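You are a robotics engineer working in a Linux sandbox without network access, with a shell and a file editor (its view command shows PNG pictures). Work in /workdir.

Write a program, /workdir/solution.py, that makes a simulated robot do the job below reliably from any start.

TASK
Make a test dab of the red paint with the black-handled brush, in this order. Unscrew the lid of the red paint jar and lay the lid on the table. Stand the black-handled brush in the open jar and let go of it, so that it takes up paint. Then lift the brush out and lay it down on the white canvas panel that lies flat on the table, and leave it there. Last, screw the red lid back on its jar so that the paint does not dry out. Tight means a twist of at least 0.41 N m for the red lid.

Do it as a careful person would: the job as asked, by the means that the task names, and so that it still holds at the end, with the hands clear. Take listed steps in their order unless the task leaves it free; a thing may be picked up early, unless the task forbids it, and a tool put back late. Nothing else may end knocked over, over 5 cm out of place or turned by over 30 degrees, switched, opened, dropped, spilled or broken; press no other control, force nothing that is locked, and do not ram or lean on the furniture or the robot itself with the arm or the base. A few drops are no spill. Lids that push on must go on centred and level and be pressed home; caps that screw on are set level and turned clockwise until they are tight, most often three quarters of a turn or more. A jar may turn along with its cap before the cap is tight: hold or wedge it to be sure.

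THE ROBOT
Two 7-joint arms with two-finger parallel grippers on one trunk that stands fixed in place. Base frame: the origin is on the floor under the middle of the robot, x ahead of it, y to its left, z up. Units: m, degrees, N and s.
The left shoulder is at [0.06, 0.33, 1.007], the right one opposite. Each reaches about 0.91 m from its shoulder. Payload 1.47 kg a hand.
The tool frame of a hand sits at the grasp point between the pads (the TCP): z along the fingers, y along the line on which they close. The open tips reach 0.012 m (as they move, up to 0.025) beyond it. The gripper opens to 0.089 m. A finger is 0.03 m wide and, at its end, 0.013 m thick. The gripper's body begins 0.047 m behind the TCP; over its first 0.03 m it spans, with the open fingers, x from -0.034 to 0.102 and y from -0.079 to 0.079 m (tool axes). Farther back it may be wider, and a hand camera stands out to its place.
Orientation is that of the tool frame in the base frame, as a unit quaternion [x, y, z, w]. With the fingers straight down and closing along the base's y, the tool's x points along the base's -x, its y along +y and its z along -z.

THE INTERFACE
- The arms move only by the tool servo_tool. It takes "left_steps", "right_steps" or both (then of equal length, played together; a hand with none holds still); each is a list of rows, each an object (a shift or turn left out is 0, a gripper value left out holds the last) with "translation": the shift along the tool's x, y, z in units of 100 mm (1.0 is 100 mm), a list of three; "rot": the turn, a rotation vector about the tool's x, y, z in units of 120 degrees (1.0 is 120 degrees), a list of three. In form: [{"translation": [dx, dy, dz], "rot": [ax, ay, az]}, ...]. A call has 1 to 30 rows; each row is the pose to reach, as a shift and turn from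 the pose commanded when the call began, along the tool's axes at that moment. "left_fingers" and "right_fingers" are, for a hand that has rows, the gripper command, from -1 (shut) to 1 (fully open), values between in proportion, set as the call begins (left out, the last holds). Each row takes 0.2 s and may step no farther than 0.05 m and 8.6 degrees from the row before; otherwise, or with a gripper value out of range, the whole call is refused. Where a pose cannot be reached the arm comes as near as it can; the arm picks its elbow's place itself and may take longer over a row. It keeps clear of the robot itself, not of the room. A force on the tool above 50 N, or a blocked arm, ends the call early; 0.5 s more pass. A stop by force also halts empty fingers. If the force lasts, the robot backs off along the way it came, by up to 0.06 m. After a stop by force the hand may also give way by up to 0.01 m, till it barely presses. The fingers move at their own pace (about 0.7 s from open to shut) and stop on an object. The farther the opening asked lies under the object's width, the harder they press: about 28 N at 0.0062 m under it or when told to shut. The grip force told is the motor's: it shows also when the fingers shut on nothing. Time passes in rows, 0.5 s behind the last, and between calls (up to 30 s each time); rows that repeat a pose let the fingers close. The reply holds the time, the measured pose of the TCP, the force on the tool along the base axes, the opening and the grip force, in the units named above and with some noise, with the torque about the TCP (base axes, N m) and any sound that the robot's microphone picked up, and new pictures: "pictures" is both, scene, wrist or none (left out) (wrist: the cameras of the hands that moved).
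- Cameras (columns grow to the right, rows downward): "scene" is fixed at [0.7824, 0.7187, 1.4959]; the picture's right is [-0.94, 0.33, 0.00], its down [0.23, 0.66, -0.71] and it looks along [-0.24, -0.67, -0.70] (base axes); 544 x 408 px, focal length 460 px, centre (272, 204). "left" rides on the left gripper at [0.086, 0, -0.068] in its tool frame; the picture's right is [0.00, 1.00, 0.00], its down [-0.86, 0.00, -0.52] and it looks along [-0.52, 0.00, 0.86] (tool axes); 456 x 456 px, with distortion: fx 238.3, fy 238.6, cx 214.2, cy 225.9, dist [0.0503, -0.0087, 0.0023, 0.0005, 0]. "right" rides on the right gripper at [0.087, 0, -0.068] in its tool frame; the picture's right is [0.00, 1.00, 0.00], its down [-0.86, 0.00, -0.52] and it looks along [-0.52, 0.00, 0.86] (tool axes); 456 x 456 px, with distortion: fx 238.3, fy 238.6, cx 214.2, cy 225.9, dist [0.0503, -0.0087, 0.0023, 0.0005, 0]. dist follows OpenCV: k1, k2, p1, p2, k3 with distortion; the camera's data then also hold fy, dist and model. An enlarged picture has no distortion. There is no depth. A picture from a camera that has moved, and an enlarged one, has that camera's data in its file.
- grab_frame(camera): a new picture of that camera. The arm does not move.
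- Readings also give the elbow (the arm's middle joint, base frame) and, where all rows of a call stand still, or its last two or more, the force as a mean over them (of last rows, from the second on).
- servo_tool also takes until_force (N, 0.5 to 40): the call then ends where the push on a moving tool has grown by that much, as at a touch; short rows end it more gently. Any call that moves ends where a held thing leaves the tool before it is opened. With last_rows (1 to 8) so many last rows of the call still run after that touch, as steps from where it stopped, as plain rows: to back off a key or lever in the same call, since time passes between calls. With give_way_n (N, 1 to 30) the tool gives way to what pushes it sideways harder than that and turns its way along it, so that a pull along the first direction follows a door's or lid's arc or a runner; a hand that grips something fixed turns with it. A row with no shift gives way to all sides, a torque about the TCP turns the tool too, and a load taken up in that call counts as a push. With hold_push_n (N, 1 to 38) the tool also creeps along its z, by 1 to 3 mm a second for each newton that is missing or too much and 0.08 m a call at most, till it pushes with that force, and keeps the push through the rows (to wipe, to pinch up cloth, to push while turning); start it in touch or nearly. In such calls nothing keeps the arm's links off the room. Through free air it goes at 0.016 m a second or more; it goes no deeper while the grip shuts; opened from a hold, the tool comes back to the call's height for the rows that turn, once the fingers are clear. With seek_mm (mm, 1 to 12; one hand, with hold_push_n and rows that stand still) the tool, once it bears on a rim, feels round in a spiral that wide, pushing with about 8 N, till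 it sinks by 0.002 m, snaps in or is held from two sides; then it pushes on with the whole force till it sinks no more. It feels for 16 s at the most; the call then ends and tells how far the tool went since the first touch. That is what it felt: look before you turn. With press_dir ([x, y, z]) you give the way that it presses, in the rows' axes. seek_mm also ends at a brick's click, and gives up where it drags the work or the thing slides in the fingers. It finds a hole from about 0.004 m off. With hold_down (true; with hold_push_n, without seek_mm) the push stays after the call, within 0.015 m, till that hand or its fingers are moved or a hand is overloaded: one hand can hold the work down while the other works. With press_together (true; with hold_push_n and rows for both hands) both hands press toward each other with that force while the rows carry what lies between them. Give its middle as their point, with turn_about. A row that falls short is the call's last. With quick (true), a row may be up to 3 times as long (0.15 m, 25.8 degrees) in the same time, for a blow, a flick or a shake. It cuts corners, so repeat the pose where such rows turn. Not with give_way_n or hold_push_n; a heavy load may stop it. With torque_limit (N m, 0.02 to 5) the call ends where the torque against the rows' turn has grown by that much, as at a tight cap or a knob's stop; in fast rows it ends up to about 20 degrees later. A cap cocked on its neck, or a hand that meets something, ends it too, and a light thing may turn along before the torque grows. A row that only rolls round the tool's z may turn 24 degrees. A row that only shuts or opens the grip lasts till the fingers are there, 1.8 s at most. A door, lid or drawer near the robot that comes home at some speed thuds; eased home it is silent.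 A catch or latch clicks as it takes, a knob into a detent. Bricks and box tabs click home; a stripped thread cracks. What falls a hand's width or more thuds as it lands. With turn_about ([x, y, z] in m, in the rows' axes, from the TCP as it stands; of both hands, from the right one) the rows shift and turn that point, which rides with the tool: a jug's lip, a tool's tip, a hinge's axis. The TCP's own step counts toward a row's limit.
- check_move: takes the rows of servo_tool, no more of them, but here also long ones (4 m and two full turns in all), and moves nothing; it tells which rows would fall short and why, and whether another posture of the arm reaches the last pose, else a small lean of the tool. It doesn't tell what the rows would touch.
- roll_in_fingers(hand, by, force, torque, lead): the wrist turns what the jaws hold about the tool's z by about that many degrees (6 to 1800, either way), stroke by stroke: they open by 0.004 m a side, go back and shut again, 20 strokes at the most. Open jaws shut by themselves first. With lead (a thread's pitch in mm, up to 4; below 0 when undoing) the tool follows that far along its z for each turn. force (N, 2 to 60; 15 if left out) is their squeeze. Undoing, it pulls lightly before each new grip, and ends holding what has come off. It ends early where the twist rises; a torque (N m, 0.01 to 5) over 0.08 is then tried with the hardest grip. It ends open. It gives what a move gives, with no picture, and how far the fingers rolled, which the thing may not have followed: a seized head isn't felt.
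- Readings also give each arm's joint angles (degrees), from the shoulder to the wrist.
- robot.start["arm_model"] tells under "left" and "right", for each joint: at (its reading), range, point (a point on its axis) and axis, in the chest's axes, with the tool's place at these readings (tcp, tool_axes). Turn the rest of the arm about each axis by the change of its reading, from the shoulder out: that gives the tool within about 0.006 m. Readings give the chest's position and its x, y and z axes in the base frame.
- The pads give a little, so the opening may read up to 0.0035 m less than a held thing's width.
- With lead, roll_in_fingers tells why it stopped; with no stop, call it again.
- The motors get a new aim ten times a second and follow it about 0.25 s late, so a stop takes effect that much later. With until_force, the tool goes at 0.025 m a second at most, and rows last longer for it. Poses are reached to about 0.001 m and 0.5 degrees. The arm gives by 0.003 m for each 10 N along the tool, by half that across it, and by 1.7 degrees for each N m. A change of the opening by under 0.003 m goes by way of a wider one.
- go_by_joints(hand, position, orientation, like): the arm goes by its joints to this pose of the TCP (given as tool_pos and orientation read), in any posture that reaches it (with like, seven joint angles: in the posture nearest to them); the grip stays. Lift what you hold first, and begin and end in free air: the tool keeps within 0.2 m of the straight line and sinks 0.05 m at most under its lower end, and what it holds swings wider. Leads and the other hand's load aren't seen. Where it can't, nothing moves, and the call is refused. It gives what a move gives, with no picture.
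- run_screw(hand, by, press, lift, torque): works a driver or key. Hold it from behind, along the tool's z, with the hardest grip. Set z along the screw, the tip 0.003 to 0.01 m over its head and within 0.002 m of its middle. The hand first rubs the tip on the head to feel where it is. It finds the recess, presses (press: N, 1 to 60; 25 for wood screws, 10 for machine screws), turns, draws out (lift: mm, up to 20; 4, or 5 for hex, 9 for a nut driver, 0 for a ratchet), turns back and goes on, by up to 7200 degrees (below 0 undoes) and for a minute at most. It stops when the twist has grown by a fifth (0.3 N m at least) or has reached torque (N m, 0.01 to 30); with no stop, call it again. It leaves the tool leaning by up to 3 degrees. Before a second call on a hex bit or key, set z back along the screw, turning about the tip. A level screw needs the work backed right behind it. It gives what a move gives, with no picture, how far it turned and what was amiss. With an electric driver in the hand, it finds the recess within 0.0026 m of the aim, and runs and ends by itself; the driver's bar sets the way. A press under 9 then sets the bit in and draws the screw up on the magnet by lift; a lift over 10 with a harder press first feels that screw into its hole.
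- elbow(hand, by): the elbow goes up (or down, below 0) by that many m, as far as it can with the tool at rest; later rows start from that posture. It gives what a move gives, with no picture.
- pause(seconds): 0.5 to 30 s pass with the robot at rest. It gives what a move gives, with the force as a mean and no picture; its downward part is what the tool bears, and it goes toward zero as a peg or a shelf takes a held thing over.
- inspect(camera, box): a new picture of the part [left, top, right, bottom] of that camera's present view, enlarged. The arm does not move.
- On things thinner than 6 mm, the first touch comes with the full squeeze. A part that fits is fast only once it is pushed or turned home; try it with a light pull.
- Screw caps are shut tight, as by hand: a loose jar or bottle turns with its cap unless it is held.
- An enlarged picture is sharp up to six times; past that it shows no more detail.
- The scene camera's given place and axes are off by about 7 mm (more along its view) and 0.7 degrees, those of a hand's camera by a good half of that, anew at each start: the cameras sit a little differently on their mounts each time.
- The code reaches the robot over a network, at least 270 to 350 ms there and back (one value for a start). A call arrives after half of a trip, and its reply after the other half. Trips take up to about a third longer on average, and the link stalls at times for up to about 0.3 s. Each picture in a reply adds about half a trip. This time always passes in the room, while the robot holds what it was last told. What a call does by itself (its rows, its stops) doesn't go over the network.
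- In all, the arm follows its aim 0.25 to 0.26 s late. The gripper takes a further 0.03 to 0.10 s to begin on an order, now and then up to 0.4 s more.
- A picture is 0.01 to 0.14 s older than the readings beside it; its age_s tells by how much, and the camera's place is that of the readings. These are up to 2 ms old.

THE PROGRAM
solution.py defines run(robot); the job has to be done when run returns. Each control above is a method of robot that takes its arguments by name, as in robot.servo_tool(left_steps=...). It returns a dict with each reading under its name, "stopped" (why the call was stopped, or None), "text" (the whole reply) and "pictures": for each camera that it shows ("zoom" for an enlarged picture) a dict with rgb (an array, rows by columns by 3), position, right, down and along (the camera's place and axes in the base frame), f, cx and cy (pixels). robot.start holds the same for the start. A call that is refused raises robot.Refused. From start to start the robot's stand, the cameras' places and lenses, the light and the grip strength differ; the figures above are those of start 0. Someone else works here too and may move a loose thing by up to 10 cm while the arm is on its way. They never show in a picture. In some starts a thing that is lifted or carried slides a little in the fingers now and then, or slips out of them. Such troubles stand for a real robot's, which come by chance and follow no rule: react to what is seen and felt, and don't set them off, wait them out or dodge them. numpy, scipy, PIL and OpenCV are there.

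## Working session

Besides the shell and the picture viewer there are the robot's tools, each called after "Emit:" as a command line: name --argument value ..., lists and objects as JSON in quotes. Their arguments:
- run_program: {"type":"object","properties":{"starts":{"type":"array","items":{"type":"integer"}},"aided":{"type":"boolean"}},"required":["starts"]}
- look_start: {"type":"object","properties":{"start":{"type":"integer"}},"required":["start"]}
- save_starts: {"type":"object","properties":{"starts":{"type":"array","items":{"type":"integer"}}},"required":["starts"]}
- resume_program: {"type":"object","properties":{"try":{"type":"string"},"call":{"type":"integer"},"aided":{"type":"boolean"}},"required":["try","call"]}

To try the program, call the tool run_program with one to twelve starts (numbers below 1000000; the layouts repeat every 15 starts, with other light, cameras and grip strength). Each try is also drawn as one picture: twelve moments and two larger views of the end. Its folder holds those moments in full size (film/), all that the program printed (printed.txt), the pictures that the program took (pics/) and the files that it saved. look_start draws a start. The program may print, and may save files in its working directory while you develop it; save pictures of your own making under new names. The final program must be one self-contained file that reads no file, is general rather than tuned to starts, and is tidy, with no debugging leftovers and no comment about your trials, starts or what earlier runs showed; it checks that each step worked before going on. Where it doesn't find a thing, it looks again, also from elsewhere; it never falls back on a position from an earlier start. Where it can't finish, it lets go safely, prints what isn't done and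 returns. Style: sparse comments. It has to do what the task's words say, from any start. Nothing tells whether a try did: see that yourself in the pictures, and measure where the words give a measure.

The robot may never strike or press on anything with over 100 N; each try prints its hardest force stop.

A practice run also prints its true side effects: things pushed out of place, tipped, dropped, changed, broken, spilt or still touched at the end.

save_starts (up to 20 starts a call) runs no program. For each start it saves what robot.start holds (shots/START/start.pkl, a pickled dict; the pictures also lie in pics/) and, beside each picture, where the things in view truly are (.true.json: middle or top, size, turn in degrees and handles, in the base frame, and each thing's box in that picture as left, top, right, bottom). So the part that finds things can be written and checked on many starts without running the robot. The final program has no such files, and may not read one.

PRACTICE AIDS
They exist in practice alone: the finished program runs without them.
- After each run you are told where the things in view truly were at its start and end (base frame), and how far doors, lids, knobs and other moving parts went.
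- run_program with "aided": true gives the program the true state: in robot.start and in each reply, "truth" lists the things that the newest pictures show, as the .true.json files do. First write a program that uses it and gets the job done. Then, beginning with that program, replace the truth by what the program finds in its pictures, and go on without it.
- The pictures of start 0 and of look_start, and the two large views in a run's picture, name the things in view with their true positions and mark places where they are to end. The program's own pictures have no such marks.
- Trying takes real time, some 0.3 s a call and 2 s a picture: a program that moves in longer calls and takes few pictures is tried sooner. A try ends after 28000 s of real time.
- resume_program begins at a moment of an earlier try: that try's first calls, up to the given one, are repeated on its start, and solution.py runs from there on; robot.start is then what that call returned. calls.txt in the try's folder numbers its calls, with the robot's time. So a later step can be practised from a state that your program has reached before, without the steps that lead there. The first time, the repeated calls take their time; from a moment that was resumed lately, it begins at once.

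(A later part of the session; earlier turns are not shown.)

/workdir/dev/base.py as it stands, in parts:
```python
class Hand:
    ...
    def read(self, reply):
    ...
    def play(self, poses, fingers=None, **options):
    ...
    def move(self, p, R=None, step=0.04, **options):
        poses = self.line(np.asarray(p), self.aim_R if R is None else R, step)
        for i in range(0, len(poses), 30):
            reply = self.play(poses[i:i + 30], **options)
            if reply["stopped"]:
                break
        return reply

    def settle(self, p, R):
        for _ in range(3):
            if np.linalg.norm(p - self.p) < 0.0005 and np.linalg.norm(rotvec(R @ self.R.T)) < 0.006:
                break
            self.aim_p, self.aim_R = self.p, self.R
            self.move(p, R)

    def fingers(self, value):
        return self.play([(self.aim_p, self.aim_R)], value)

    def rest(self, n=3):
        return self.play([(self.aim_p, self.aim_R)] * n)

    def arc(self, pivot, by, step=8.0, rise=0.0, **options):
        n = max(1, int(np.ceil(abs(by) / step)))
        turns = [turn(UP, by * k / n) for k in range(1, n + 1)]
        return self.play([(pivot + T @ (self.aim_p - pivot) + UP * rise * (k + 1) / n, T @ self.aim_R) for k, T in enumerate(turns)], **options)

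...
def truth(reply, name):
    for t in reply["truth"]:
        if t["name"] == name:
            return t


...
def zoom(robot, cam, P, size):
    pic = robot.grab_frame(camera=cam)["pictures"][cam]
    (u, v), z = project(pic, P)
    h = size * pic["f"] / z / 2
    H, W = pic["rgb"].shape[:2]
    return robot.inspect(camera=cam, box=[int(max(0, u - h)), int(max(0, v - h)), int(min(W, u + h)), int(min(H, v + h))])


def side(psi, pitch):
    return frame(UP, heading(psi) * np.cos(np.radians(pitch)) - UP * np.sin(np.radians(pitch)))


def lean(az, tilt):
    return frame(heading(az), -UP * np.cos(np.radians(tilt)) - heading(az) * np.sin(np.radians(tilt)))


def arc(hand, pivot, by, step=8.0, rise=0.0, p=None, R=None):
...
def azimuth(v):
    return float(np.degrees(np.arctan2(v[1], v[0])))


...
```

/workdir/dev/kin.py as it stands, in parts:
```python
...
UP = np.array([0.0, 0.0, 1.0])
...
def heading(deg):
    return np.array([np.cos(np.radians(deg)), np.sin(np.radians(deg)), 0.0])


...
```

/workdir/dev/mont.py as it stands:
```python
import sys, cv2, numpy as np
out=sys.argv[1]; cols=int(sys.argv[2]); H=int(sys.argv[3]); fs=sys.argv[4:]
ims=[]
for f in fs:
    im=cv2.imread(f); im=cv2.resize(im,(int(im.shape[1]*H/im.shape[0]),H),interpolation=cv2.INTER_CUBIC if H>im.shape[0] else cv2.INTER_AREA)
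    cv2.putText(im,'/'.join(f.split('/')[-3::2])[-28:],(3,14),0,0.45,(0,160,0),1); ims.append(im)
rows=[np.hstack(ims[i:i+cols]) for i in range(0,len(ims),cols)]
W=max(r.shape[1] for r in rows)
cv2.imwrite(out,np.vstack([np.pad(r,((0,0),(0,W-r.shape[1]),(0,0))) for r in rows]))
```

View /workdir/tmp/a.png

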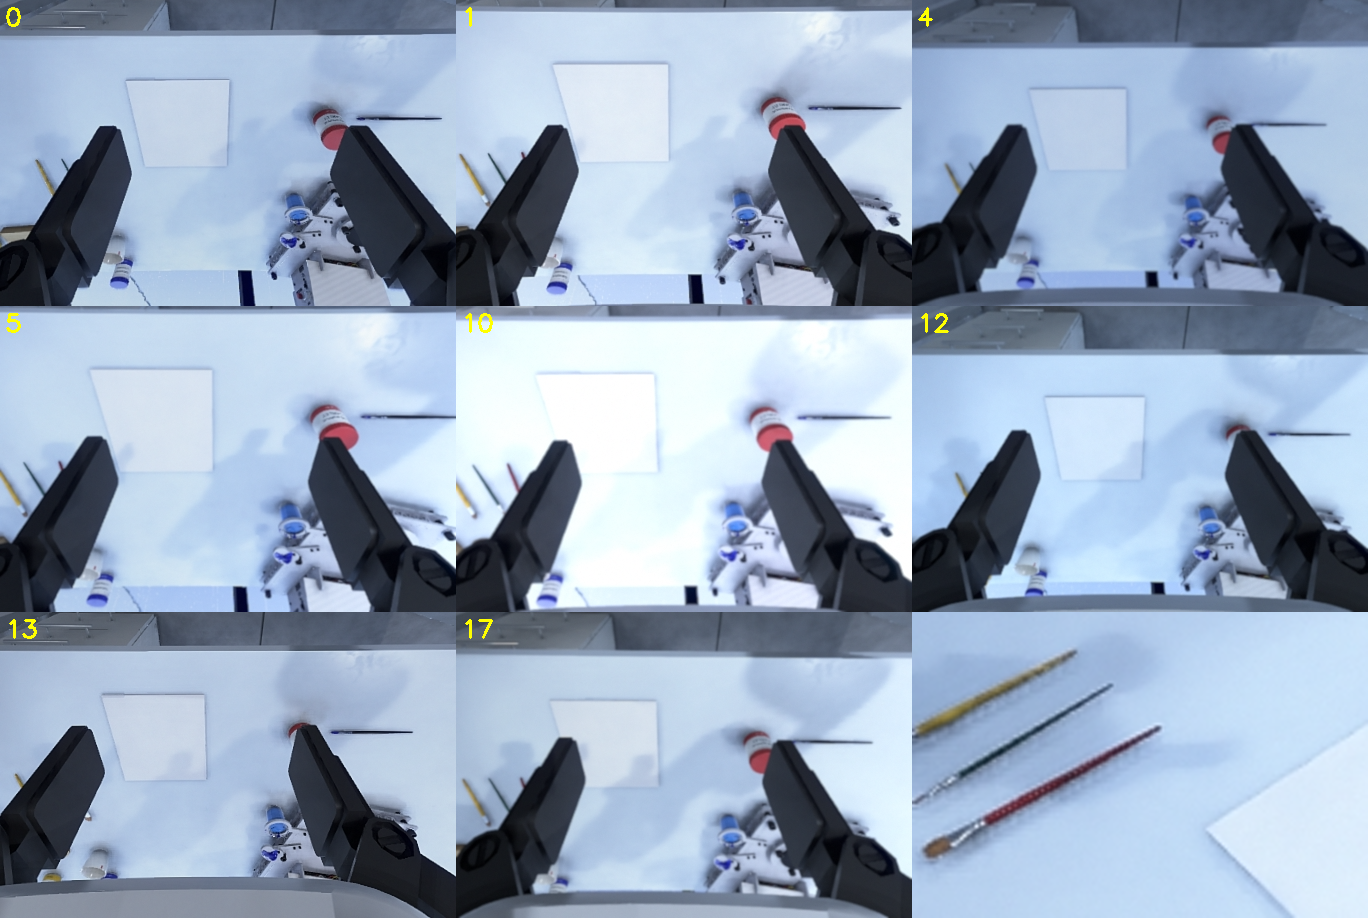

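```bash
cd /workdir; tail -2 runs/007_start3/calls.txt; python3 - <<'EOF'
s=open('dev/base.py').read()
s=s.replace('''    def settle(''','''    def glide(self, p, az, tilt, step=0.03, **options):
        az0 = azimuth(np.cross(self.aim_R[:, 1], -UP))
        mid = azimuth(self.aim_p - self.chain.shoulder)
        az0 = mid + (az0 - mid + 180) % 360 - 180
        tilt0 = np.degrees(np.arctan2(-self.aim_R[:, 2] @ heading(az0), -self.aim_R[2, 2]))
        p0 = self.aim_p
        n = int(np.ceil(max(np.linalg.norm(p - p0) / step, np.hypot(az - az0, tilt - tilt0) / 7.5, 1)))
        poses = [(p0 + (p - p0) * f, lean(az0 + (az - az0) * f, tilt0 + (tilt - tilt0) * f)) for f in np.arange(1, n + 1) / n]
        for i in range(0, n, 15):
            r = self.play(poses[i:i + 15], **options)
            if r["stopped"]:
                break
        return r

    def settle(''')
open('dev/base.py','w').write(s)
EOF
cat > dev/e7.py <<'EOF'


def tr(r):
    print("   TRUTH", [(t["name"][:7], t["centre"], t["yaw"], t["tilt"], t["foot_top_z"]) for t in r["truth"] if "red" in t["name"] or "paint brush" == t["name"]])
    return r


def run(robot):
    L, Rh = Hand(robot, "left"), Hand(robot, "right")
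    jar = np.array([0.65, 0.146, 0.75])
    L.glide(np.array([0.55, 0.24, 0.80]), 75, 10)
    tr(L.move(L.aim_p - 0.04 * UP, step=0.003, until_force=3))
    tr(L.fingers(0.7))
    tr(L.move(L.aim_p + 0.12 * UP))
    Rh.fingers(1)
    Rh.move(Rh.aim_p - 0.07 * heading(75) + 0.01 * UP)
    Rh.move(Rh.aim_p - 0.12 * heading(60) + 0.15 * UP)
    tip = np.array([0.65, 0.2125, 0.753])
    g = 20
    R = lean(-90, -g)
    corner = tip + [0, 0.122, -0.003]
    P = corner - 0.0247 * R[:, 2] + 0.015 * R[:, 0]
    L.glide(P + 0.06 * UP, -90, -g, fingers=-0.3)
    L.move(P + 0.008 * UP)
    zoom(robot, "left", tip + [0, 0.07, 0], 0.2)
    L.move(P - 0.006 * UP, step=0.002, until_force=2.5)
    print("touch", L.p - P)
    L.move(L.p + 0.0005 * UP)
    tr(L.fingers(-1))
    t_tool = L.R.T @ (tip - L.p)
    tr(L.move(L.aim_p + 0.06 * UP, step=0.015))
    robot.grab_frame(camera="left")
    zoom(robot, "scene", L.p, 0.25)
    h, a = 45, 30
    az, tilt = h - 180, 90 - a - g
    R = lean(az, tilt)
    L.move(L.aim_p + 0.1 * UP)
    L.glide(jar + 0.085 * UP - R @ t_tool, az, tilt)
    tr(L.rest())
    robot.grab_frame(camera="left")
    L.move(jar + 0.012 * UP - 0.016 * heading(h) - R @ t_tool, step=0.01)
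    tr(L.move(jar - 0.004 * UP - 0.018 * heading(h) - R @ t_tool, step=0.002, until_force=1.5))
    print("tip", L.p + L.R @ t_tool)
    robot.grab_frame(camera="left")
    zoom(robot, "scene", L.p, 0.25)
    tr(L.fingers(-0.3))
    tr(L.move(L.aim_p - 0.06 * R[:, 2]))
    tr(L.rest(8))
    robot.grab_frame(camera="left")
    zoom(robot, "scene", jar + 0.07 * UP, 0.2)
EOF
cat dev/kin.py dev/base.py dev/e7.py > solution.py
```

```text
76 109.4 s inspect
77 109.9 s grab_frame
```

Emit:
resume_program --try "007_start3" --call 77 --aided true

```text
start 3: the program ran to its end; ended at 156 s after 34 calls; force stops 0; side effects: none; picture: runs/008_start3/film.png
truly, at the start (base frame, m): jar of red paint middle [0.65, 0.15, 0.781], turned -90.0 degrees; paint brush middle [0.65, 0.3, 0.753], turned -90.0 degrees; small canvas panel middle [0.68, -0.16, 0.752], turned -90.0 degrees; red lid middle [0.65, 0.15, 0.809], turned -90.0 degrees
truly, at the end (base frame, m): jar of red paint middle [0.649, 0.145, 0.781], turned -77.0 degrees; paint brush middle [0.668, 0.166, 0.825], turned -133.0 degrees; small canvas panel middle [0.68, -0.16, 0.752], turned -90.0 degrees; red lid middle [0.549, 0.235, 0.756], turned 179.0 degrees; rinse glass middle [0.935, 0.126, 0.779], turned -105.0 degrees; black turntable middle [0.986, 0.318, 0.813], turned to -0.0 degrees (shut 0.0, open 360.0)
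truly, parts that move: black turntable turns from 0 (shut) to 360 (open) degrees: -0 at the start, -0 to -0 on the way, -0 at the end
65, 0.146, 0.781], -77.0, 0, [0.75, 0.812]), ('paint b', [0.651, 0.299, 0.814], -91.0, 1, [0.809, 0.818]), ('red lid', [0.549, 0.235, 0.756], 179.0, 0, [0.75, 0.762])]
[138.4] left p=[0.6513, 0.3279, 0.9384] gap=0.0052 g=26.5 F=[-0.3, 0.7, -0.4] T=[-0.04, 0.01, 0.02] q=[-23.2, 27.9, 20.9, 87.8, 10.9, 68.1, -99.0] stop= []
[141.4] left p=[0.6769, 0.1708, 0.948] gap=0.0052 g=26.2 F=[-0.3, 0.6, -0.2] T=[-0.01, -0.02, 0.01] q=[13.4, 25.3, 14.2, 95.5, -53.8, 58.1, -80.1] stop= []
[142.8] left p=[0.6769, 0.1712, 0.9478] gap=0.0052 g=26.0 F=[-0.2, -0.7, -0.7] T=[-0.01, 0.04, -0.01] q=[13.4, 25.3, 14.2, 95.5, -53.7, 58.1, -80.1] stop= []
   TRUTH [('jar of ', [0.65, 0.146, 0.781], -77.0, 0, [0.75, 0.812]), ('paint b', [0.682, 0.177, 0.91], -135.0, 59, [0.833, 0.987]), ('red lid', [0.549, 0.235, 0.756], 179.0, 0, [0.75, 0.762])]
[145.7] left p=[0.6649, 0.1599, 0.8757] gap=0.0052 g=26.3 F=[0.5, -1.2, 0.2] T=[-0.02, 0.03, 0.04] q=[15.5, 30.1, 12.6, 99.4, -59.0, 53.4, -71.0] stop= []
[147.8] left p=[0.6637, 0.1594, 0.8664] gap=0.0052 g=26.8 F=[-0.1, 0.6, 0.1] T=[-0.02, 0.03, 0.02] q=[15.7, 30.9, 12.4, 99.7, -59.6, 52.9, -70.0] stop=stopped in row 6 (left hand): the force on the tool changed by as much as w []
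   TRUTH [('jar of ', [0.649, 0.145, 0.781], -77.0, 0, [0.75, 0.812]), ('paint b', [0.669, 0.164, 0.828], -136.0, 58, [0.752, 0.905]), ('red lid', [0.549, 0.235, 0.756], 179.0, 0, [0.75, 0.762])]
tip [0.63731247 0.13442983 0.75408522]
[150.4] left p=[0.664, 0.1595, 0.8668] gap=0.0311 g=0.1 F=[1.2, 0.1, -0.1] T=[0.01, 0.01, 0.03] q=[15.7, 30.8, 12.4, 99.7, -59.6, 52.9, -70.0] stop= []
   TRUTH [('jar of ', [0.649, 0.145, 0.781], -77.0, 0, [0.75, 0.812]), ('paint b', [0.668, 0.166, 0.825], -133.0, 54, [0.752, 0.898]), ('red lid', [0.549, 0.235, 0.756], 179.0, 0, [0.75, 0.762])]
[151.6] left p=[0.6363, 0.1306, 0.9127] gap=0.0311 g=0.0 F=[1.5, 0.2, 0.5] T=[0.0, -0.01, 0.01] q=[17.9, 25.0, 15.0, 101.0, -55.6, 58.5, -71.6] stop= []
   TRUTH [('jar of ', [0.649, 0.145, 0.781], -77.0, 0, [0.75, 0.812]), ('paint b', [0.668, 0.166, 0.825], -133.0, 54, [0.752, 0.898]), ('red lid', [0.549, 0.235, 0.756], 179.0, 0, [0.75, 0.762])]
[154.0] left p=[0.6362, 0.1306, 0.9127] gap=0.0311 g=0.0 F=[-0.7, -0.5, 0.8] T=[-0.01, 0.0, 0.02] q=[17.9, 25.0, 15.0, 100.9, -55.6, 58.5, -71.6] stop= []
   TRUTH [('jar of ', [0.649, 0.145, 0.781], -77.0, 0, [0.75, 0.812]), ('paint b', [0.668, 0.166, 0.825], -133.0, 54, [0.752, 0.898]), ('red lid', [0.549, 0.235, 0.756], 179.0, 0, [0.75, 0.762])]
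```

```bash
cd /workdir; d=$(ls -d runs/* | tail -1); echo $d; sed -e 's/ T=\[[^]]*\]//' $d/printed.txt | cut -c1-250 | head -24; python3 dev/mont.py tmp/a.png 4 380 $(ls $d/pics/*.png | grep -v scene | tail -9)
```

```text
runs/008_start3
[110.6] left p=[0.5505, 0.24, 0.7991] gap=0.057 g=28.2 F=[-0.3, -0.4, -0.2] q=[11.6, 20.6, -4.6, 120.2, 17.8, 41.6, 68.8] stop= []
[113.5] left p=[0.5503, 0.2401, 0.7746] gap=0.057 g=27.4 F=[-0.4, -0.1, 1.3] q=[11.3, 23.7, -4.1, 120.4, 19.0, 38.5, 67.6] stop=stopped in row 10 (left hand): the force on the tool changed by as much as  []
   TRUTH [('jar of ', [0.65, 0.146, 0.781], -77.0, 0, [0.75, 0.812]), ('paint b', [0.65, 0.3, 0.753], -90.0, 1, [0.748, 0.758]), ('red lid', [0.549, 0.235, 0.756], 179.0, 0, [0.75, 0.762])]
[114.7] left p=[0.5516, 0.2404, 0.7745] gap=0.0758 g=0.0 F=[0.0, 0.1, -0.4] q=[11.2, 23.9, -4.0, 120.1, 18.9, 38.7, 67.1] stop= []
   TRUTH [('jar of ', [0.65, 0.146, 0.781], -77.0, 0, [0.75, 0.812]), ('paint b', [0.65, 0.3, 0.753], -90.0, 1, [0.748, 0.758]), ('red lid', [0.549, 0.235, 0.756], 179.0, 0, [0.75, 0.762])]
[116.1] left p=[0.5513, 0.24, 0.8949] gap=0.0758 g=0.0 F=[1.0, 0.0, -0.2] q=[12.3, 11.1, -6.1, 115.7, 13.6, 55.3, 73.1] stop= []
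   TRUTH [('jar of ', [0.65, 0.146, 0.781], -77.0, 0, [0.75, 0.812]), ('paint b', [0.65, 0.3, 0.753], -90.0, 1, [0.748, 0.758]), ('red lid', [0.549, 0.235, 0.756], 179.0, 0, [0.75, 0.762])]
[117.5] right p=[0.6481, 0.1396, 0.7808] gap=0.0884 g=0.0 F=[0.0, -0.2, -0.3] q=[30.9, 56.9, -1.9, 82.1, 114.0, 47.9, -139.6] stop= []
[118.9] right p=[0.631, 0.0718, 0.791] gap=0.0884 g=0.1 F=[-0.5, 0.3, 0.1] q=[25.8, 48.2, -2.7, 96.2, 112.7, 53.7, -144.2] stop= []
[120.7] right p=[0.5694, -0.0319, 0.9406] gap=0.0884 g=0.0 F=[0.1, 0.5, 0.3] q=[20.3, 15.4, -6.3, 122.8, 99.9, 57.6, -135.4] stop= []
[124.7] left p=[0.6153, 0.2975, 0.8572] gap=0.0309 g=0.1 F=[0.0, 0.1, 0.6] q=[-3.5, 18.6, 5.9, 114.6, 4.5, 38.7, -34.3] stop= []
[127.1] left p=[0.6505, 0.3269, 0.8379] gap=0.0309 g=0.1 F=[-0.5, 0.0, 0.4] q=[-22.4, 34.3, 19.8, 95.1, 10.8, 54.9, -102.4] stop= []
[128.3] left p=[0.6522, 0.3288, 0.7869] gap=0.0309 g=0.0 F=[0.8, -0.6, 0.5] q=[-21.8, 39.6, 19.1, 95.5, 10.0, 49.5, -103.6] stop= []
[131.3] left p=[0.6513, 0.3277, 0.7785] gap=0.0309 g=0.0 F=[0.0, -0.1, -0.2] q=[-21.7, 40.2, 19.1, 96.0, 10.0, 48.2, -103.7] stop=stopped in row 6 (left hand): the force on the tool changed by as much as w []
touch [ 0.0013     -0.00115251  0.00015929]
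[132.3] left p=[0.6514, 0.3277, 0.7785] gap=0.0309 g=0.1 F=[0.0, 0.3, 0.3] q=[-21.7, 40.3, 19.1, 96.0, 10.0, 48.2, -103.7] stop= []
[133.7] left p=[0.6517, 0.3277, 0.7787] gap=0.0052 g=26.5 F=[-0.3, -0.4, 0.1] q=[-21.7, 40.3, 19.1, 95.9, 9.9, 48.3, -103.7] stop= []
   TRUTH [('jar of ', [0.65, 0.146, 0.781], -77.0, 0, [0.75, 0.812]), ('paint b', [0.651, 0.3, 0.753], -91.0, 1, [0.748, 0.758]), ('red lid', [0.549, 0.235, 0.756], 179.0, 0, [0.75, 0.762])]
[135.6] left p=[0.6512, 0.3271, 0.839] gap=0.0052 g=26.1 F=[0.3, 0.0, -0.8] q=[-22.5, 34.4, 20.0, 94.7, 10.4, 55.2, -102.0] stop= []
   TRUTH [('jar of ', [0.65, 0.146, 0.781], -77.0, 0, [0.75, 0.812]), ('paint b', [0.651, 0.299, 0.814], -91.0, 1, [0.809, 0.818]), ('red lid', [0.549, 0.235, 0.756], 179.0, 0, [0.75, 0.762])]
[138.4] left p=[0.6513, 0.3279, 0.9384] gap=0.0052 g=26.5 F=[-0.3, 0.7, -0.4] q=[-23.2, 27.9, 20.9, 87.8, 10.9, 68.1, -99.0] stop= []
[141.4] left p=[0.6769, 0.1708, 0.948] gap=0.0052 g=26.2 F=[-0.3, 0.6, -0.2] q=[13.4, 25.3, 14.2, 95.5, -53.8, 58.1, -80.1] stop= []
[142.8] left p=[0.6769, 0.1712, 0.9478] gap=0.0052 g=26.0 F=[-0.2, -0.7, -0.7] q=[13.4, 25.3, 14.2, 95.5, -53.7, 58.1, -80.1] stop= []
   TRUTH [('jar of ', [0.65, 0.146, 0.781], -77.0, 0, [0.75, 0.812]), ('paint b', [0.682, 0.177, 0.91], -135.0, 59, [0.833, 0.987]), ('red lid', [0.549, 0.235, 0.756], 179.0, 0, [0.75, 0.762])]
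```

View /workdir/tmp/a.png

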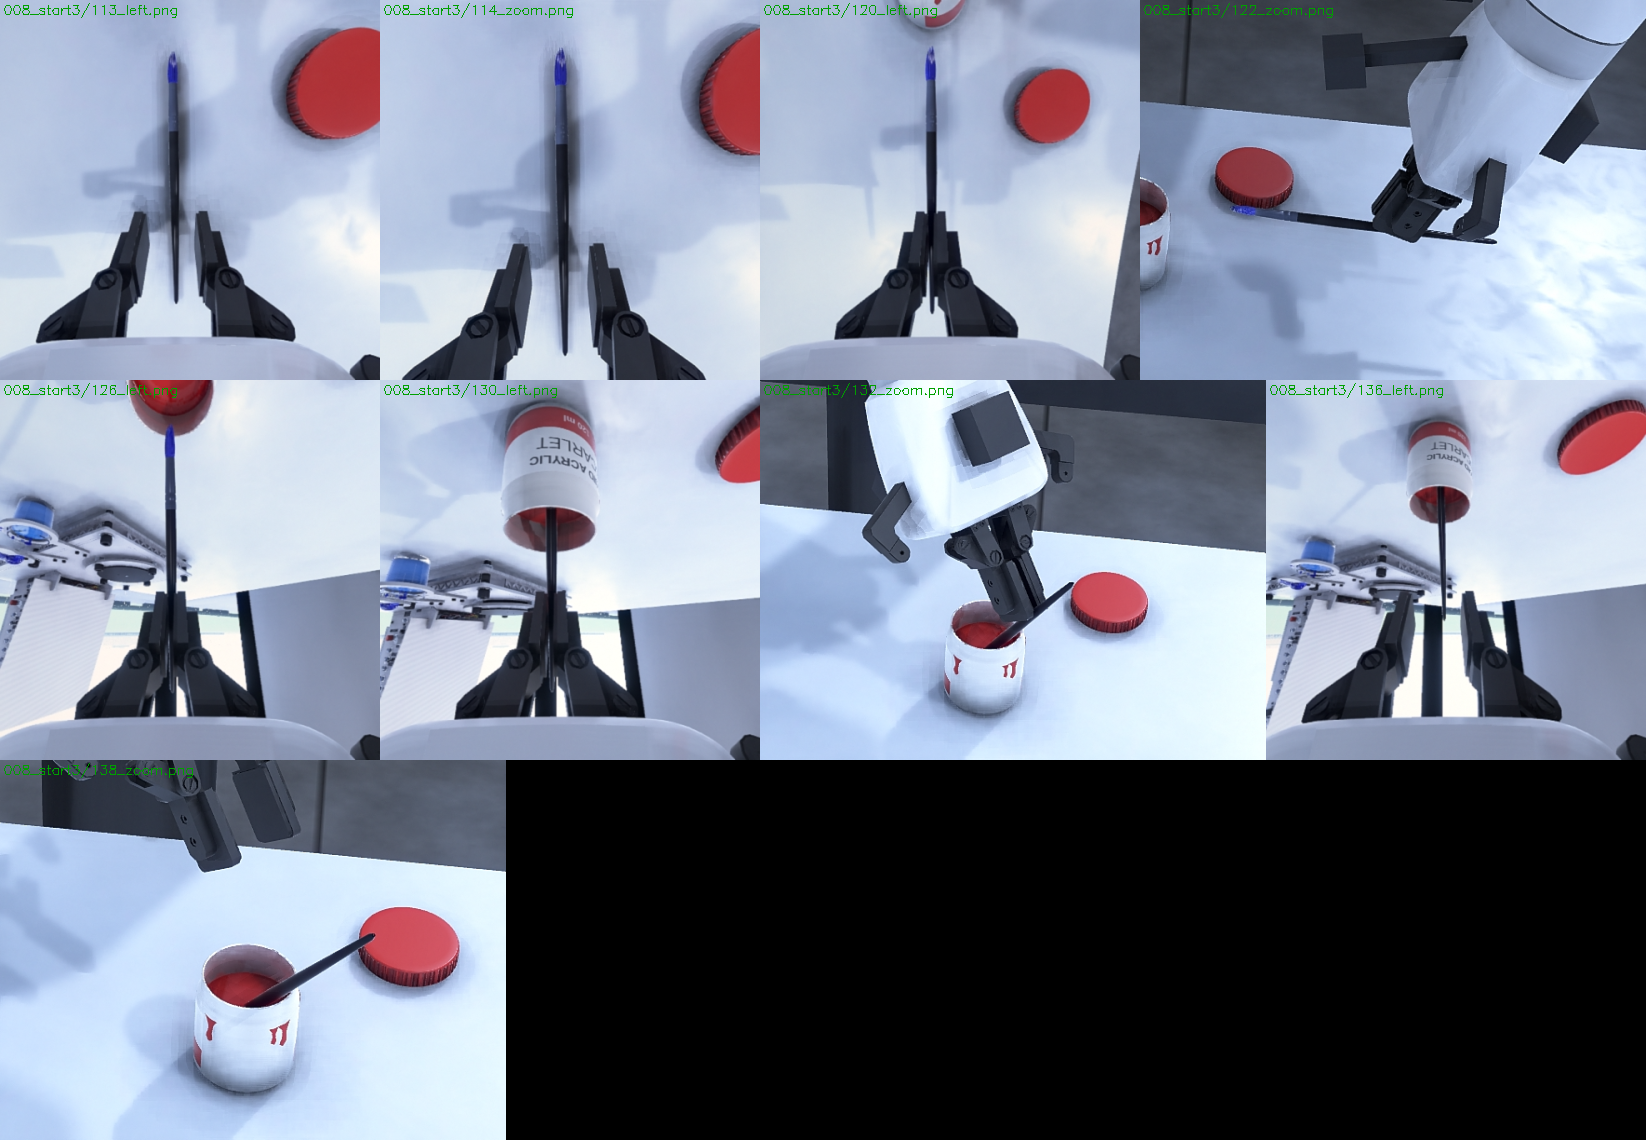

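```bash
cd /workdir; tail -1 runs/008_start3/calls.txt; cat > dev/e8.py <<'EOF'


def tr(r):
    print("   TRUTH", [(t["name"][:7], t["centre"], t["yaw"], t["tilt"], t["foot_top_z"]) for t in r["truth"] if "red" in t["name"] or "paint brush" == t["name"]])
    return r


def run(robot):
    L, Rh = Hand(robot, "left"), Hand(robot, "right")
    jar = np.array([0.649, 0.145, 0.75])
    h, a, g = 47, 36, 38
    d = heading(h) * np.sin(np.radians(a)) + UP * np.cos(np.radians(a))
    n = -heading(h) * np.cos(np.radians(a)) + UP * np.sin(np.radians(a))
    tip = np.array([0.668, 0.166, 0.825]) - 0.0875 * d
    az, tilt = h - 180, 90 - a - g
    R = lean(az, tilt)
    corner = tip + 0.122 * d - 0.006 * n
    P = corner - 0.0247 * R[:, 2] + 0.015 * R[:, 0]
    L.glide(P - 0.05 * R[:, 2], az, tilt)
    robot.grab_frame(camera="left")
    L.move(P, step=0.015)
    L.settle(P, R)
    tr(L.fingers(-1))
    t_tool = L.R.T @ (tip - L.p)
    R = lean(az, tilt + 6)
    L.move(tip + 0.006 * UP + 0.003 * heading(h) - R @ t_tool, R)
    tr(L.move(jar + 0.085 * UP - R @ t_tool, R, step=0.015))
    robot.grab_frame(camera="left")
    L.move(L.aim_p + 0.01 * UP)
    panel = np.array([0.68, -0.16, 0.754])
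    az = -40
    R = lean(az, -g)
    goal = panel + 0.0875 * heading(az) + 0.006 * UP
    L.glide(goal + 0.13 * UP - R @ t_tool, az, -g)
    tr(L.move(goal + 0.012 * UP - R @ t_tool))
    robot.grab_frame(camera="left")
    tr(L.move(goal - 0.008 * UP - R @ t_tool, step=0.002, until_force=2))
    tr(L.fingers(-0.4))
    tr(L.move(L.aim_p + 0.12 * UP))
    robot.grab_frame(camera="left")
    zoom(robot, "scene", panel, 0.35)
    # lid
    psi = 75
    lid = np.array([0.549, 0.235, 0.756])
    R2 = lean(psi + 45, 10)
    top = lid - 0.018 * R2[:, 2]
    L.glide(top + 0.12 * UP, psi + 45, 10, fingers=0.8)
    L.move(top + 0.01 * UP)
    L.move(top - 0.005 * UP, step=0.002, until_force=2.5)
    L.move(L.p + 0.002 * UP)
    tr(L.fingers(-1))
    c_tool = L.R.T @ (lid - L.p)
    print("c_tool", c_tool)
    tr(L.move(L.aim_p + 0.10 * UP))
    R = side(psi, 19)
    P = np.array([jar[0], jar[1], 0.777]) - 0.009 * R[:, 2]
    pre = P - 0.06 * heading(psi)
    Rh.move(pre + 0.03 * UP, R)
    Rh.move(pre, R, until_force=4)
    Rh.move(P, R, until_force=4)
    tr(Rh.fingers(-1))
    L.move(jar + 0.10 * UP - R2 @ c_tool)
    L.move(jar + 0.078 * UP - R2 @ c_tool)
    tr(L.rest())
EOF
cat dev/kin.py dev/base.py dev/e8.py > solution.py
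```

```text
111 155.3 s inspect
```

Emit:
resume_program --try "008_start3" --call 111 --aided true

```text
start 3: the program ran to its end; ended at 206 s after 34 calls; force stops 0; side effects: red jar/cap is still touched; brush was dropped, not set down; picture: runs/009_start3/film.png
truly, at the start (base frame, m): jar of red paint middle [0.65, 0.15, 0.781], turned -90.0 degrees; paint brush middle [0.65, 0.3, 0.753], turned -90.0 degrees; small canvas panel middle [0.68, -0.16, 0.752], turned -90.0 degrees; red lid middle [0.65, 0.15, 0.809], turned -90.0 degrees
truly, at the end (base frame, m): jar of red paint middle [0.647, 0.144, 0.781], turned -78.0 degrees; paint brush middle [0.699, -0.13, 0.757], turned -55.0 degrees; small canvas panel middle [0.698, -0.151, 0.752], turned -92.0 degrees; red lid middle [0.652, 0.148, 0.827], turned 179.0 degrees; rinse glass middle [0.935, 0.126, 0.779], turned -105.0 degrees
truly, parts that move: black turntable turns from 0 (shut) to 360 (open) degrees: -0 at the start, -0 to -0 on the way, -0 at the end
ap=0.0573 g=27.3 F=[-1.5, 1.4, 9.3] T=[0.15, -0.03, -0.03] q=[-23.9, 24.3, 31.5, 127.9, -10.2, 25.9, 133.5] stop= ['stops so far: 1']
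   TRUTH [('jar of ', [0.647, 0.144, 0.781], -78.0, 0, [0.75, 0.812]), ('paint b', [0.681, -0.139, 0.757], -53.0, 1, [0.752, 0.762]), ('red lid', [0.552, 0.236, 0.756], 179.0, 0, [0.75, 0.762])]
c_tool [-0.00102991 -0.00292731  0.01833113]
[195.9] left p=[0.5482, 0.2405, 0.8688] gap=0.0573 g=27.9 F=[0.7, -0.2, 0.0] T=[0.0, 0.02, 0.01] q=[-29.3, 11.1, 37.9, 125.4, 1.9, 40.3, 126.2] stop= ['stops so far: 1']
   TRUTH [('jar of ', [0.647, 0.144, 0.781], -78.0, 0, [0.75, 0.812]), ('paint b', [0.681, -0.139, 0.757], -53.0, 1, [0.752, 0.762]), ('red lid', [0.55, 0.236, 0.851], 179.0, 0, [0.845, 0.857])]
[197.7] right p=[0.6307, -0.009, 0.7681] gap=0.0872 g=0.0 F=[-1.5, -16.8, 41.4] T=[-1.93, -0.46, -0.46] q=[22.6, 43.2, -3.8, 106.4, 118.6, 49.0, -143.9] stop= ['stops so far: 1']
[199.0] right p=[0.6311, -0.0062, 0.7693] gap=0.0884 g=0.1 F=[-3.4, 0.7, 6.6] T=[-0.31, 0.04, -0.14] q=[23.1, 42.8, -3.7, 106.5, 119.2, 47.7, -144.9] stop=stopped in row 1 (right hand): the force on the tool changed by as much as  ['stops so far: 1']
[200.3] right p=[0.6322, -0.0021, 0.7704] gap=0.0889 g=0.1 F=[-2.0, 1.2, 5.6] T=[-0.21, -0.08, -0.05] q=[23.1, 43.1, -3.5, 105.9, 119.1, 48.1, -144.9] stop=stopped in row 1 (right hand): the force on the tool changed by as much as  ['stops so far: 1']
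[201.9] right p=[0.6358, -0.0066, 0.7736] gap=0.0002 g=23.1 F=[0.8, -4.6, 9.4] T=[-0.01, -0.1, -0.06] q=[22.6, 43.0, -3.7, 105.8, 118.8, 48.6, -144.6] stop= ['stops so far: 1']
   TRUTH [('jar of ', [0.647, 0.144, 0.781], -78.0, 0, [0.75, 0.812]), ('paint b', [0.699, -0.13, 0.757], -55.0, 1, [0.752, 0.762]), ('red lid', [0.551, 0.236, 0.851], 179.0, 0, [0.845, 0.858])]
[203.7] left p=[0.65, 0.1515, 0.8674] gap=0.0573 g=27.6 F=[-0.1, -0.1, 0.5] T=[-0.04, 0.06, 0.0] q=[-11.0, 32.9, 31.0, 96.0, -12.1, 48.9, 142.2] stop= ['stops so far: 1']
[204.8] left p=[0.6501, 0.1517, 0.8451] gap=0.0573 g=28.1 F=[0.2, -0.9, -0.1] T=[0.02, 0.0, 0.0] q=[-10.4, 34.7, 30.0, 97.1, -12.8, 46.0, 142.3] stop= ['stops so far: 1']
[206.2] left p=[0.65, 0.1519, 0.8449] gap=0.0573 g=27.9 F=[-1.2, 0.1, -0.1] T=[0.0, 0.05, 0.01] q=[-10.4, 34.7, 30.0, 97.1, -12.8, 46.0, 142.3] stop= ['stops so far: 1']
   TRUTH [('jar of ', [0.647, 0.144, 0.781], -78.0, 0, [0.75, 0.812]), ('paint b', [0.699, -0.13, 0.757], -55.0, 1, [0.752, 0.762]), ('red lid', [0.652, 0.148, 0.827], 179.0, 0, [0.821, 0.833])]
```

```bash
cd /workdir; d=$(ls -d runs/* | tail -1); echo $d; tail -1 $d/calls.txt; sed -e 's/ T=\[[^]]*\]//' $d/printed.txt | cut -c1-250 | head -28; python3 dev/mont.py tmp/a.png 5 330 $(ls $d/pics/*.png | grep -v scene | tail -5)
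```

```text
runs/009_start3
145 206.2 s servo_tool
[156.5] left p=[0.6624, 0.1594, 0.9177] gap=0.0309 g=0.0 F=[-0.4, -0.2, 1.1] q=[4.2, 29.6, 20.7, 89.1, -29.2, 60.2, -97.0] stop= []
[158.6] left p=[0.6708, 0.1704, 0.8683] gap=0.0309 g=0.1 F=[0.5, 0.2, -1.1] q=[3.8, 33.7, 19.1, 90.9, -31.6, 54.4, -95.6] stop= []
[159.6] left p=[0.6712, 0.1681, 0.8693] gap=0.0309 g=0.2 F=[0.4, 0.9, -0.1] q=[3.6, 33.5, 19.3, 91.0, -31.2, 54.2, -95.7] stop= []
[160.6] left p=[0.67, 0.1691, 0.8693] gap=0.0309 g=0.1 F=[0.5, -0.5, 0.2] q=[3.8, 33.7, 19.3, 90.5, -31.2, 55.1, -96.0] stop= []
[161.7] left p=[0.671, 0.1693, 0.8684] gap=0.0309 g=0.1 F=[0.4, 0.4, -0.5] q=[3.9, 33.7, 19.1, 90.9, -31.6, 54.5, -95.5] stop= []
[163.1] left p=[0.671, 0.1692, 0.8686] gap=0.0054 g=26.7 F=[-0.6, -0.1, -0.5] q=[3.9, 33.7, 19.1, 90.9, -31.6, 54.5, -95.5] stop= []
   TRUTH [('jar of ', [0.647, 0.143, 0.781], -78.0, 0, [0.75, 0.812]), ('paint b', [0.665, 0.163, 0.825], -133.0, 54, [0.752, 0.898]), ('red lid', [0.549, 0.235, 0.756], 179.0, 0, [0.75, 0.762])]
[164.2] left p=[0.6649, 0.1628, 0.8793] gap=0.0054 g=26.2 F=[-0.6, 0.2, 0.2] q=[7.5, 30.9, 17.1, 93.9, -37.0, 53.8, -89.5] stop= []
[166.2] left p=[0.6784, 0.1782, 0.9552] gap=0.0054 g=26.5 F=[0.1, 0.3, 0.2] q=[5.9, 27.7, 18.3, 86.6, -32.9, 62.4, -96.8] stop= []
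   TRUTH [('jar of ', [0.647, 0.144, 0.781], -78.0, 0, [0.75, 0.812]), ('paint b', [0.676, 0.175, 0.912], -133.0, 60, [0.834, 0.989]), ('red lid', [0.549, 0.235, 0.756], 179.0, 0, [0.75, 0.762])]
[167.7] left p=[0.6783, 0.1785, 0.9654] gap=0.0054 g=27.0 F=[-0.9, -0.8, 0.1] q=[5.9, 27.3, 18.5, 85.7, -32.5, 63.6, -97.5] stop= []
[171.8] left p=[0.6744, -0.0661, 0.9221] gap=0.0054 g=26.8 F=[-0.7, -1.1, -0.9] q=[15.5, 37.0, 19.5, 87.2, 2.2, 27.8, -24.3] stop=stopped in row 15 (left hand): the arm was blocked; the commanded pose is n ['left hand out of reach, approached as far 
[174.2] left p=[0.6651, -0.1107, 0.8599] gap=0.0049 g=26.5 F=[-6.1, 25.9, 38.2] q=[0.1, 56.0, 46.6, 81.4, -39.8, 28.3, 0.1] stop= ['left hand out of reach, approached as far as the arm can: row 4 (row 4: the arm would meet the other arm; shor', 'stop
   TRUTH [('jar of ', [0.647, 0.144, 0.781], -78.0, 0, [0.75, 0.812]), ('paint b', [0.687, -0.142, 0.837], -54.0, 6, [0.825, 0.85]), ('red lid', [0.549, 0.235, 0.756], 179.0, 0, [0.75, 0.762])]
[176.7] left p=[0.664, -0.1118, 0.8584] gap=0.0049 g=26.3 F=[0.6, 0.6, 0.9] q=[-4.6, 61.7, 55.8, 80.3, -53.5, 32.7, 6.9] stop=stopped in row 4 (left hand): the force on the tool changed by as much as w ['stops so far: 1']
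   TRUTH [('jar of ', [0.647, 0.144, 0.781], -78.0, 0, [0.75, 0.812]), ('paint b', [0.686, -0.143, 0.836], -53.0, 6, [0.824, 0.848]), ('red lid', [0.549, 0.235, 0.756], 179.0, 0, [0.75, 0.762])]
[178.1] left p=[0.6645, -0.1109, 0.8568] gap=0.0267 g=0.0 F=[2.6, 0.2, 1.0] q=[-4.7, 62.0, 56.0, 80.0, -52.8, 33.1, 6.2] stop= ['stops so far: 1']
   TRUTH [('jar of ', [0.647, 0.144, 0.781], -78.0, 0, [0.75, 0.812]), ('paint b', [0.681, -0.139, 0.757], -53.0, 1, [0.752, 0.762]), ('red lid', [0.549, 0.235, 0.756], 179.0, 0, [0.75, 0.762])]
[179.6] left p=[0.6635, -0.1091, 0.9739] gap=0.0267 g=0.0 F=[0.5, -0.1, -0.3] q=[-6.6, 54.4, 63.8, 75.7, -46.1, 45.3, 2.8] stop= ['stops so far: 1']
   TRUTH [('jar of ', [0.647, 0.144, 0.781], -78.0, 0, [0.75, 0.812]), ('paint b', [0.681, -0.139, 0.757], -53.0, 1, [0.752, 0.762]), ('red lid', [0.549, 0.235, 0.756], 179.0, 0, [0.75, 0.762])]
[184.9] left p=[0.5933, 0.1074, 0.9238] gap=0.0796 g=0.1 F=[-0.1, -0.6, -0.7] q=[-10.2, 28.5, 43.2, 94.3, -27.5, 66.4, 95.8] stop= ['stops so far: 1']
[187.6] left p=[0.5481, 0.2373, 0.892] gap=0.0796 g=0.0 F=[-0.6, -0.3, -0.2] q=[-29.6, 8.3, 38.6, 124.0, 3.8, 43.7, 125.4] stop= ['stops so far: 1']
[189.1] left p=[0.5468, 0.2378, 0.7817] gap=0.0796 g=0.0 F=[-0.4, -0.4, -1.3] q=[-25.1, 23.1, 33.1, 128.1, -9.2, 27.3, 132.9] stop= ['stops so far: 1']
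[191.5] left p=[0.5476, 0.2386, 0.7681] gap=0.08 g=0.4 F=[-1.4, 0.3, 1.9] q=[-23.6, 25.0, 31.3, 128.1, -10.6, 25.3, 133.8] stop= ['stops so far: 1']
[192.6] left p=[0.547, 0.2394, 0.7691] gap=0.0797 g=0.0 F=[-0.4, 0.3, -0.9] q=[-23.9, 24.8, 31.5, 128.2, -10.3, 25.5, 133.4] stop= ['stops so far: 1']
[194.5] left p=[0.5495, 0.24, 0.7739] gap=0.0573 g=27.3 F=[-1.5, 1.4, 9.3] q=[-23.9, 24.3, 31.5, 127.9, -10.2, 25.9, 133.5] stop= ['stops so far: 1']
   TRUTH [('jar of ', [0.647, 0.144, 0.781], -78.0, 0, [0.75, 0.812]), ('paint b', [0.681, -0.139, 0.757], -53.0, 1, [0.752, 0.762]), ('red lid', [0.552, 0.236, 0.756], 179.0, 0, [0.75, 0.762])]
c_tool [-0.00102991 -0.00292731  0.01833113]
```

View /workdir/tmp/a.png

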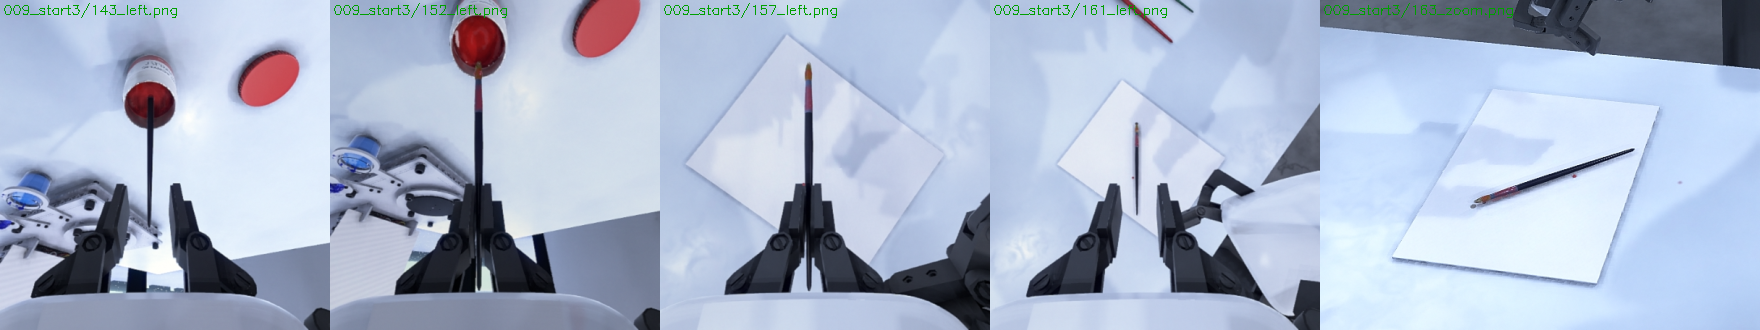

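```bash
cd /workdir; cat > dev/e9.py <<'EOF'


def tr(r):
    print("   TRUTH", [(t["centre"], t["yaw"], t["tilt"]) for t in r["truth"] if "red" in t["name"]], r["right_finger_gap"], r["right_torque"])
    return r


def run(robot):
    L, Rh = Hand(robot, "left"), Hand(robot, "right")
    jar = np.array([0.647, 0.144, 0.75])
    psi = 75
    R = side(psi, 19)
    P = np.array([jar[0], jar[1], 0.777]) - 0.009 * R[:, 2]
    pre = P - 0.06 * heading(psi)
    Rh.move(Rh.p + 0.04 * UP, fingers=1)
    Rh.move(pre + 0.03 * UP, R)
    Rh.move(pre, R, until_force=4)
    Rh.move(P, R, until_force=4)
    r = tr(Rh.fingers(-1))
    r = tr(L.rest())
    j, l = np.array(truth(r, "jar of red paint")["centre"]), np.array(truth(r, "red lid")["centre"])
    L.move(L.aim_p + (j - l) * [1, 1, 0])
    r = tr(L.rest())
    zoom(robot, "left", j + 0.035 * UP, 0.1)
    zoom(robot, "right", j + 0.035 * UP, 0.1)
    tr(L.move(L.aim_p - 0.025 * UP, step=0.002, until_force=5))
    c = j * [1, 1, 0] + 0.81 * UP
    L.move(L.aim_p - 0.002 * UP)
    for k in range(6):
        for i in range(3):
            r = tr(L.arc(c, -30, step=3, rise=-0.0003, torque_limit=0.3))
            if r["stopped"]:
                break
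        if r["stopped"]:
            break
        L.fingers(0.55)
        L.arc(c, 90)
        L.fingers(-1)
    for i in range(8):
        r = tr(L.arc(c, -2, step=1))
    tr(L.fingers(0.55))
EOF
cat dev/kin.py dev/base.py dev/e9.py > solution.py
```

```text
(no output)
```

Emit:
resume_program --try "009_start3" --call 145 --aided true

```text
start 3: the program ran to its end; ended at 331 s after 59 calls; force stops 1, the hardest at 50 N; side effects: red jar is still touched; brush was dropped, not set down; picture: runs/010_start3/film.png
truly, at the start (base frame, m): jar of red paint middle [0.65, 0.15, 0.781], turned -90.0 degrees; paint brush middle [0.65, 0.3, 0.753], turned -90.0 degrees; small canvas panel middle [0.68, -0.16, 0.752], turned -90.0 degrees; red lid middle [0.65, 0.15, 0.809], turned -90.0 degrees
truly, at the end (base frame, m): jar of red paint middle [0.649, 0.143, 0.781], turned -80.0 degrees; paint brush middle [0.69, -0.099, 0.757], turned -59.0 degrees; small canvas panel middle [0.687, -0.123, 0.752], turned -96.0 degrees; red lid middle [0.549, 0.235, 0.756], turned 179.0 degrees; rinse glass middle [0.935, 0.126, 0.779], turned -105.0 degrees
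truly, parts that move: black turntable turns from 0 (shut) to 360 (open) degrees: -0 at the start, -0 to -0 on the way, -0 at the end
ar: 1, the hardest at 50 N']
   TRUTH [([0.649, 0.143, 0.781], -80.0, 0), ([0.549, 0.235, 0.756], 179.0, 0)] 0.053 [0.02, -0.03, -0.03]
[321.5] left p=[0.7032, 0.1677, 0.838] gap=0.0002 g=22.7 F=[-0.1, -0.8, 1.7] T=[0.01, 0.02, 0.01] q=[24.2, 41.8, -12.6, 81.2, 6.7, 52.2, 168.3] stop= ['stops so far: 1, the hardest at 50 N']
   TRUTH [([0.649, 0.143, 0.781], -80.0, 0), ([0.549, 0.235, 0.756], 179.0, 0)] 0.053 [0.0, 0.02, -0.03]
[322.7] left p=[0.7045, 0.1658, 0.8381] gap=0.0002 g=22.4 F=[0.0, -0.7, 0.8] T=[0.0, 0.0, 0.03] q=[23.9, 42.0, -12.1, 80.7, 6.6, 52.3, 166.4] stop= ['stops so far: 1, the hardest at 50 N']
   TRUTH [([0.649, 0.143, 0.781], -80.0, 0), ([0.549, 0.235, 0.756], 179.0, 0)] 0.053 [-0.03, 0.01, 0.0]
[323.9] left p=[0.705, 0.1635, 0.8381] gap=0.0002 g=23.5 F=[0.3, -0.2, 0.0] T=[-0.05, 0.02, 0.03] q=[23.7, 42.1, -11.6, 80.5, 6.4, 52.2, 164.7] stop= ['stops so far: 1, the hardest at 50 N']
   TRUTH [([0.649, 0.143, 0.781], -80.0, 0), ([0.549, 0.235, 0.756], 179.0, 0)] 0.053 [0.01, 0.0, -0.01]
[325.3] left p=[0.7058, 0.1617, 0.8382] gap=0.0002 g=22.7 F=[0.9, -0.8, 0.1] T=[0.0, 0.01, -0.03] q=[23.3, 42.2, -11.1, 80.1, 6.3, 52.2, 162.7] stop= ['stops so far: 1, the hardest at 50 N']
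   TRUTH [([0.649, 0.143, 0.781], -80.0, 0), ([0.549, 0.235, 0.756], 179.0, 0)] 0.053 [-0.02, -0.01, -0.03]
[326.5] left p=[0.7064, 0.1598, 0.8382] gap=0.0002 g=23.2 F=[0.7, -0.6, 0.2] T=[-0.01, 0.0, 0.0] q=[23.1, 42.4, -10.7, 79.9, 6.1, 52.3, 161.1] stop= ['stops so far: 1, the hardest at 50 N']
   TRUTH [([0.649, 0.143, 0.781], -80.0, 0), ([0.549, 0.235, 0.756], 179.0, 0)] 0.053 [0.02, 0.0, 0.0]
[327.8] left p=[0.7065, 0.1579, 0.8382] gap=0.0002 g=23.1 F=[0.3, -0.8, -0.3] T=[0.02, 0.01, -0.01] q=[22.8, 42.5, -10.2, 79.7, 6.0, 52.2, 159.2] stop= ['stops so far: 1, the hardest at 50 N']
   TRUTH [([0.649, 0.143, 0.781], -80.0, 0), ([0.549, 0.235, 0.756], 179.0, 0)] 0.053 [-0.01, 0.04, -0.01]
[329.0] left p=[0.7076, 0.1564, 0.838] gap=0.0002 g=22.3 F=[-0.7, 0.6, -0.1] T=[0.0, 0.0, 0.0] q=[22.5, 42.7, -9.7, 79.3, 5.8, 52.3, 157.4] stop= ['stops so far: 1, the hardest at 50 N']
   TRUTH [([0.649, 0.143, 0.781], -80.0, 0), ([0.549, 0.235, 0.756], 179.0, 0)] 0.053 [0.01, -0.03, 0.04]
[330.6] left p=[0.7077, 0.1563, 0.8384] gap=0.069 g=0.1 F=[-1.1, 0.4, -0.7] T=[0.03, 0.02, 0.01] q=[22.5, 42.6, -9.7, 79.4, 5.8, 52.3, 157.4] stop= ['stops so far: 1, the hardest at 50 N']
   TRUTH [([0.649, 0.143, 0.781], -80.0, 0), ([0.549, 0.235, 0.756], 179.0, 0)] 0.053 [0.02, 0.01, 0.0]
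```

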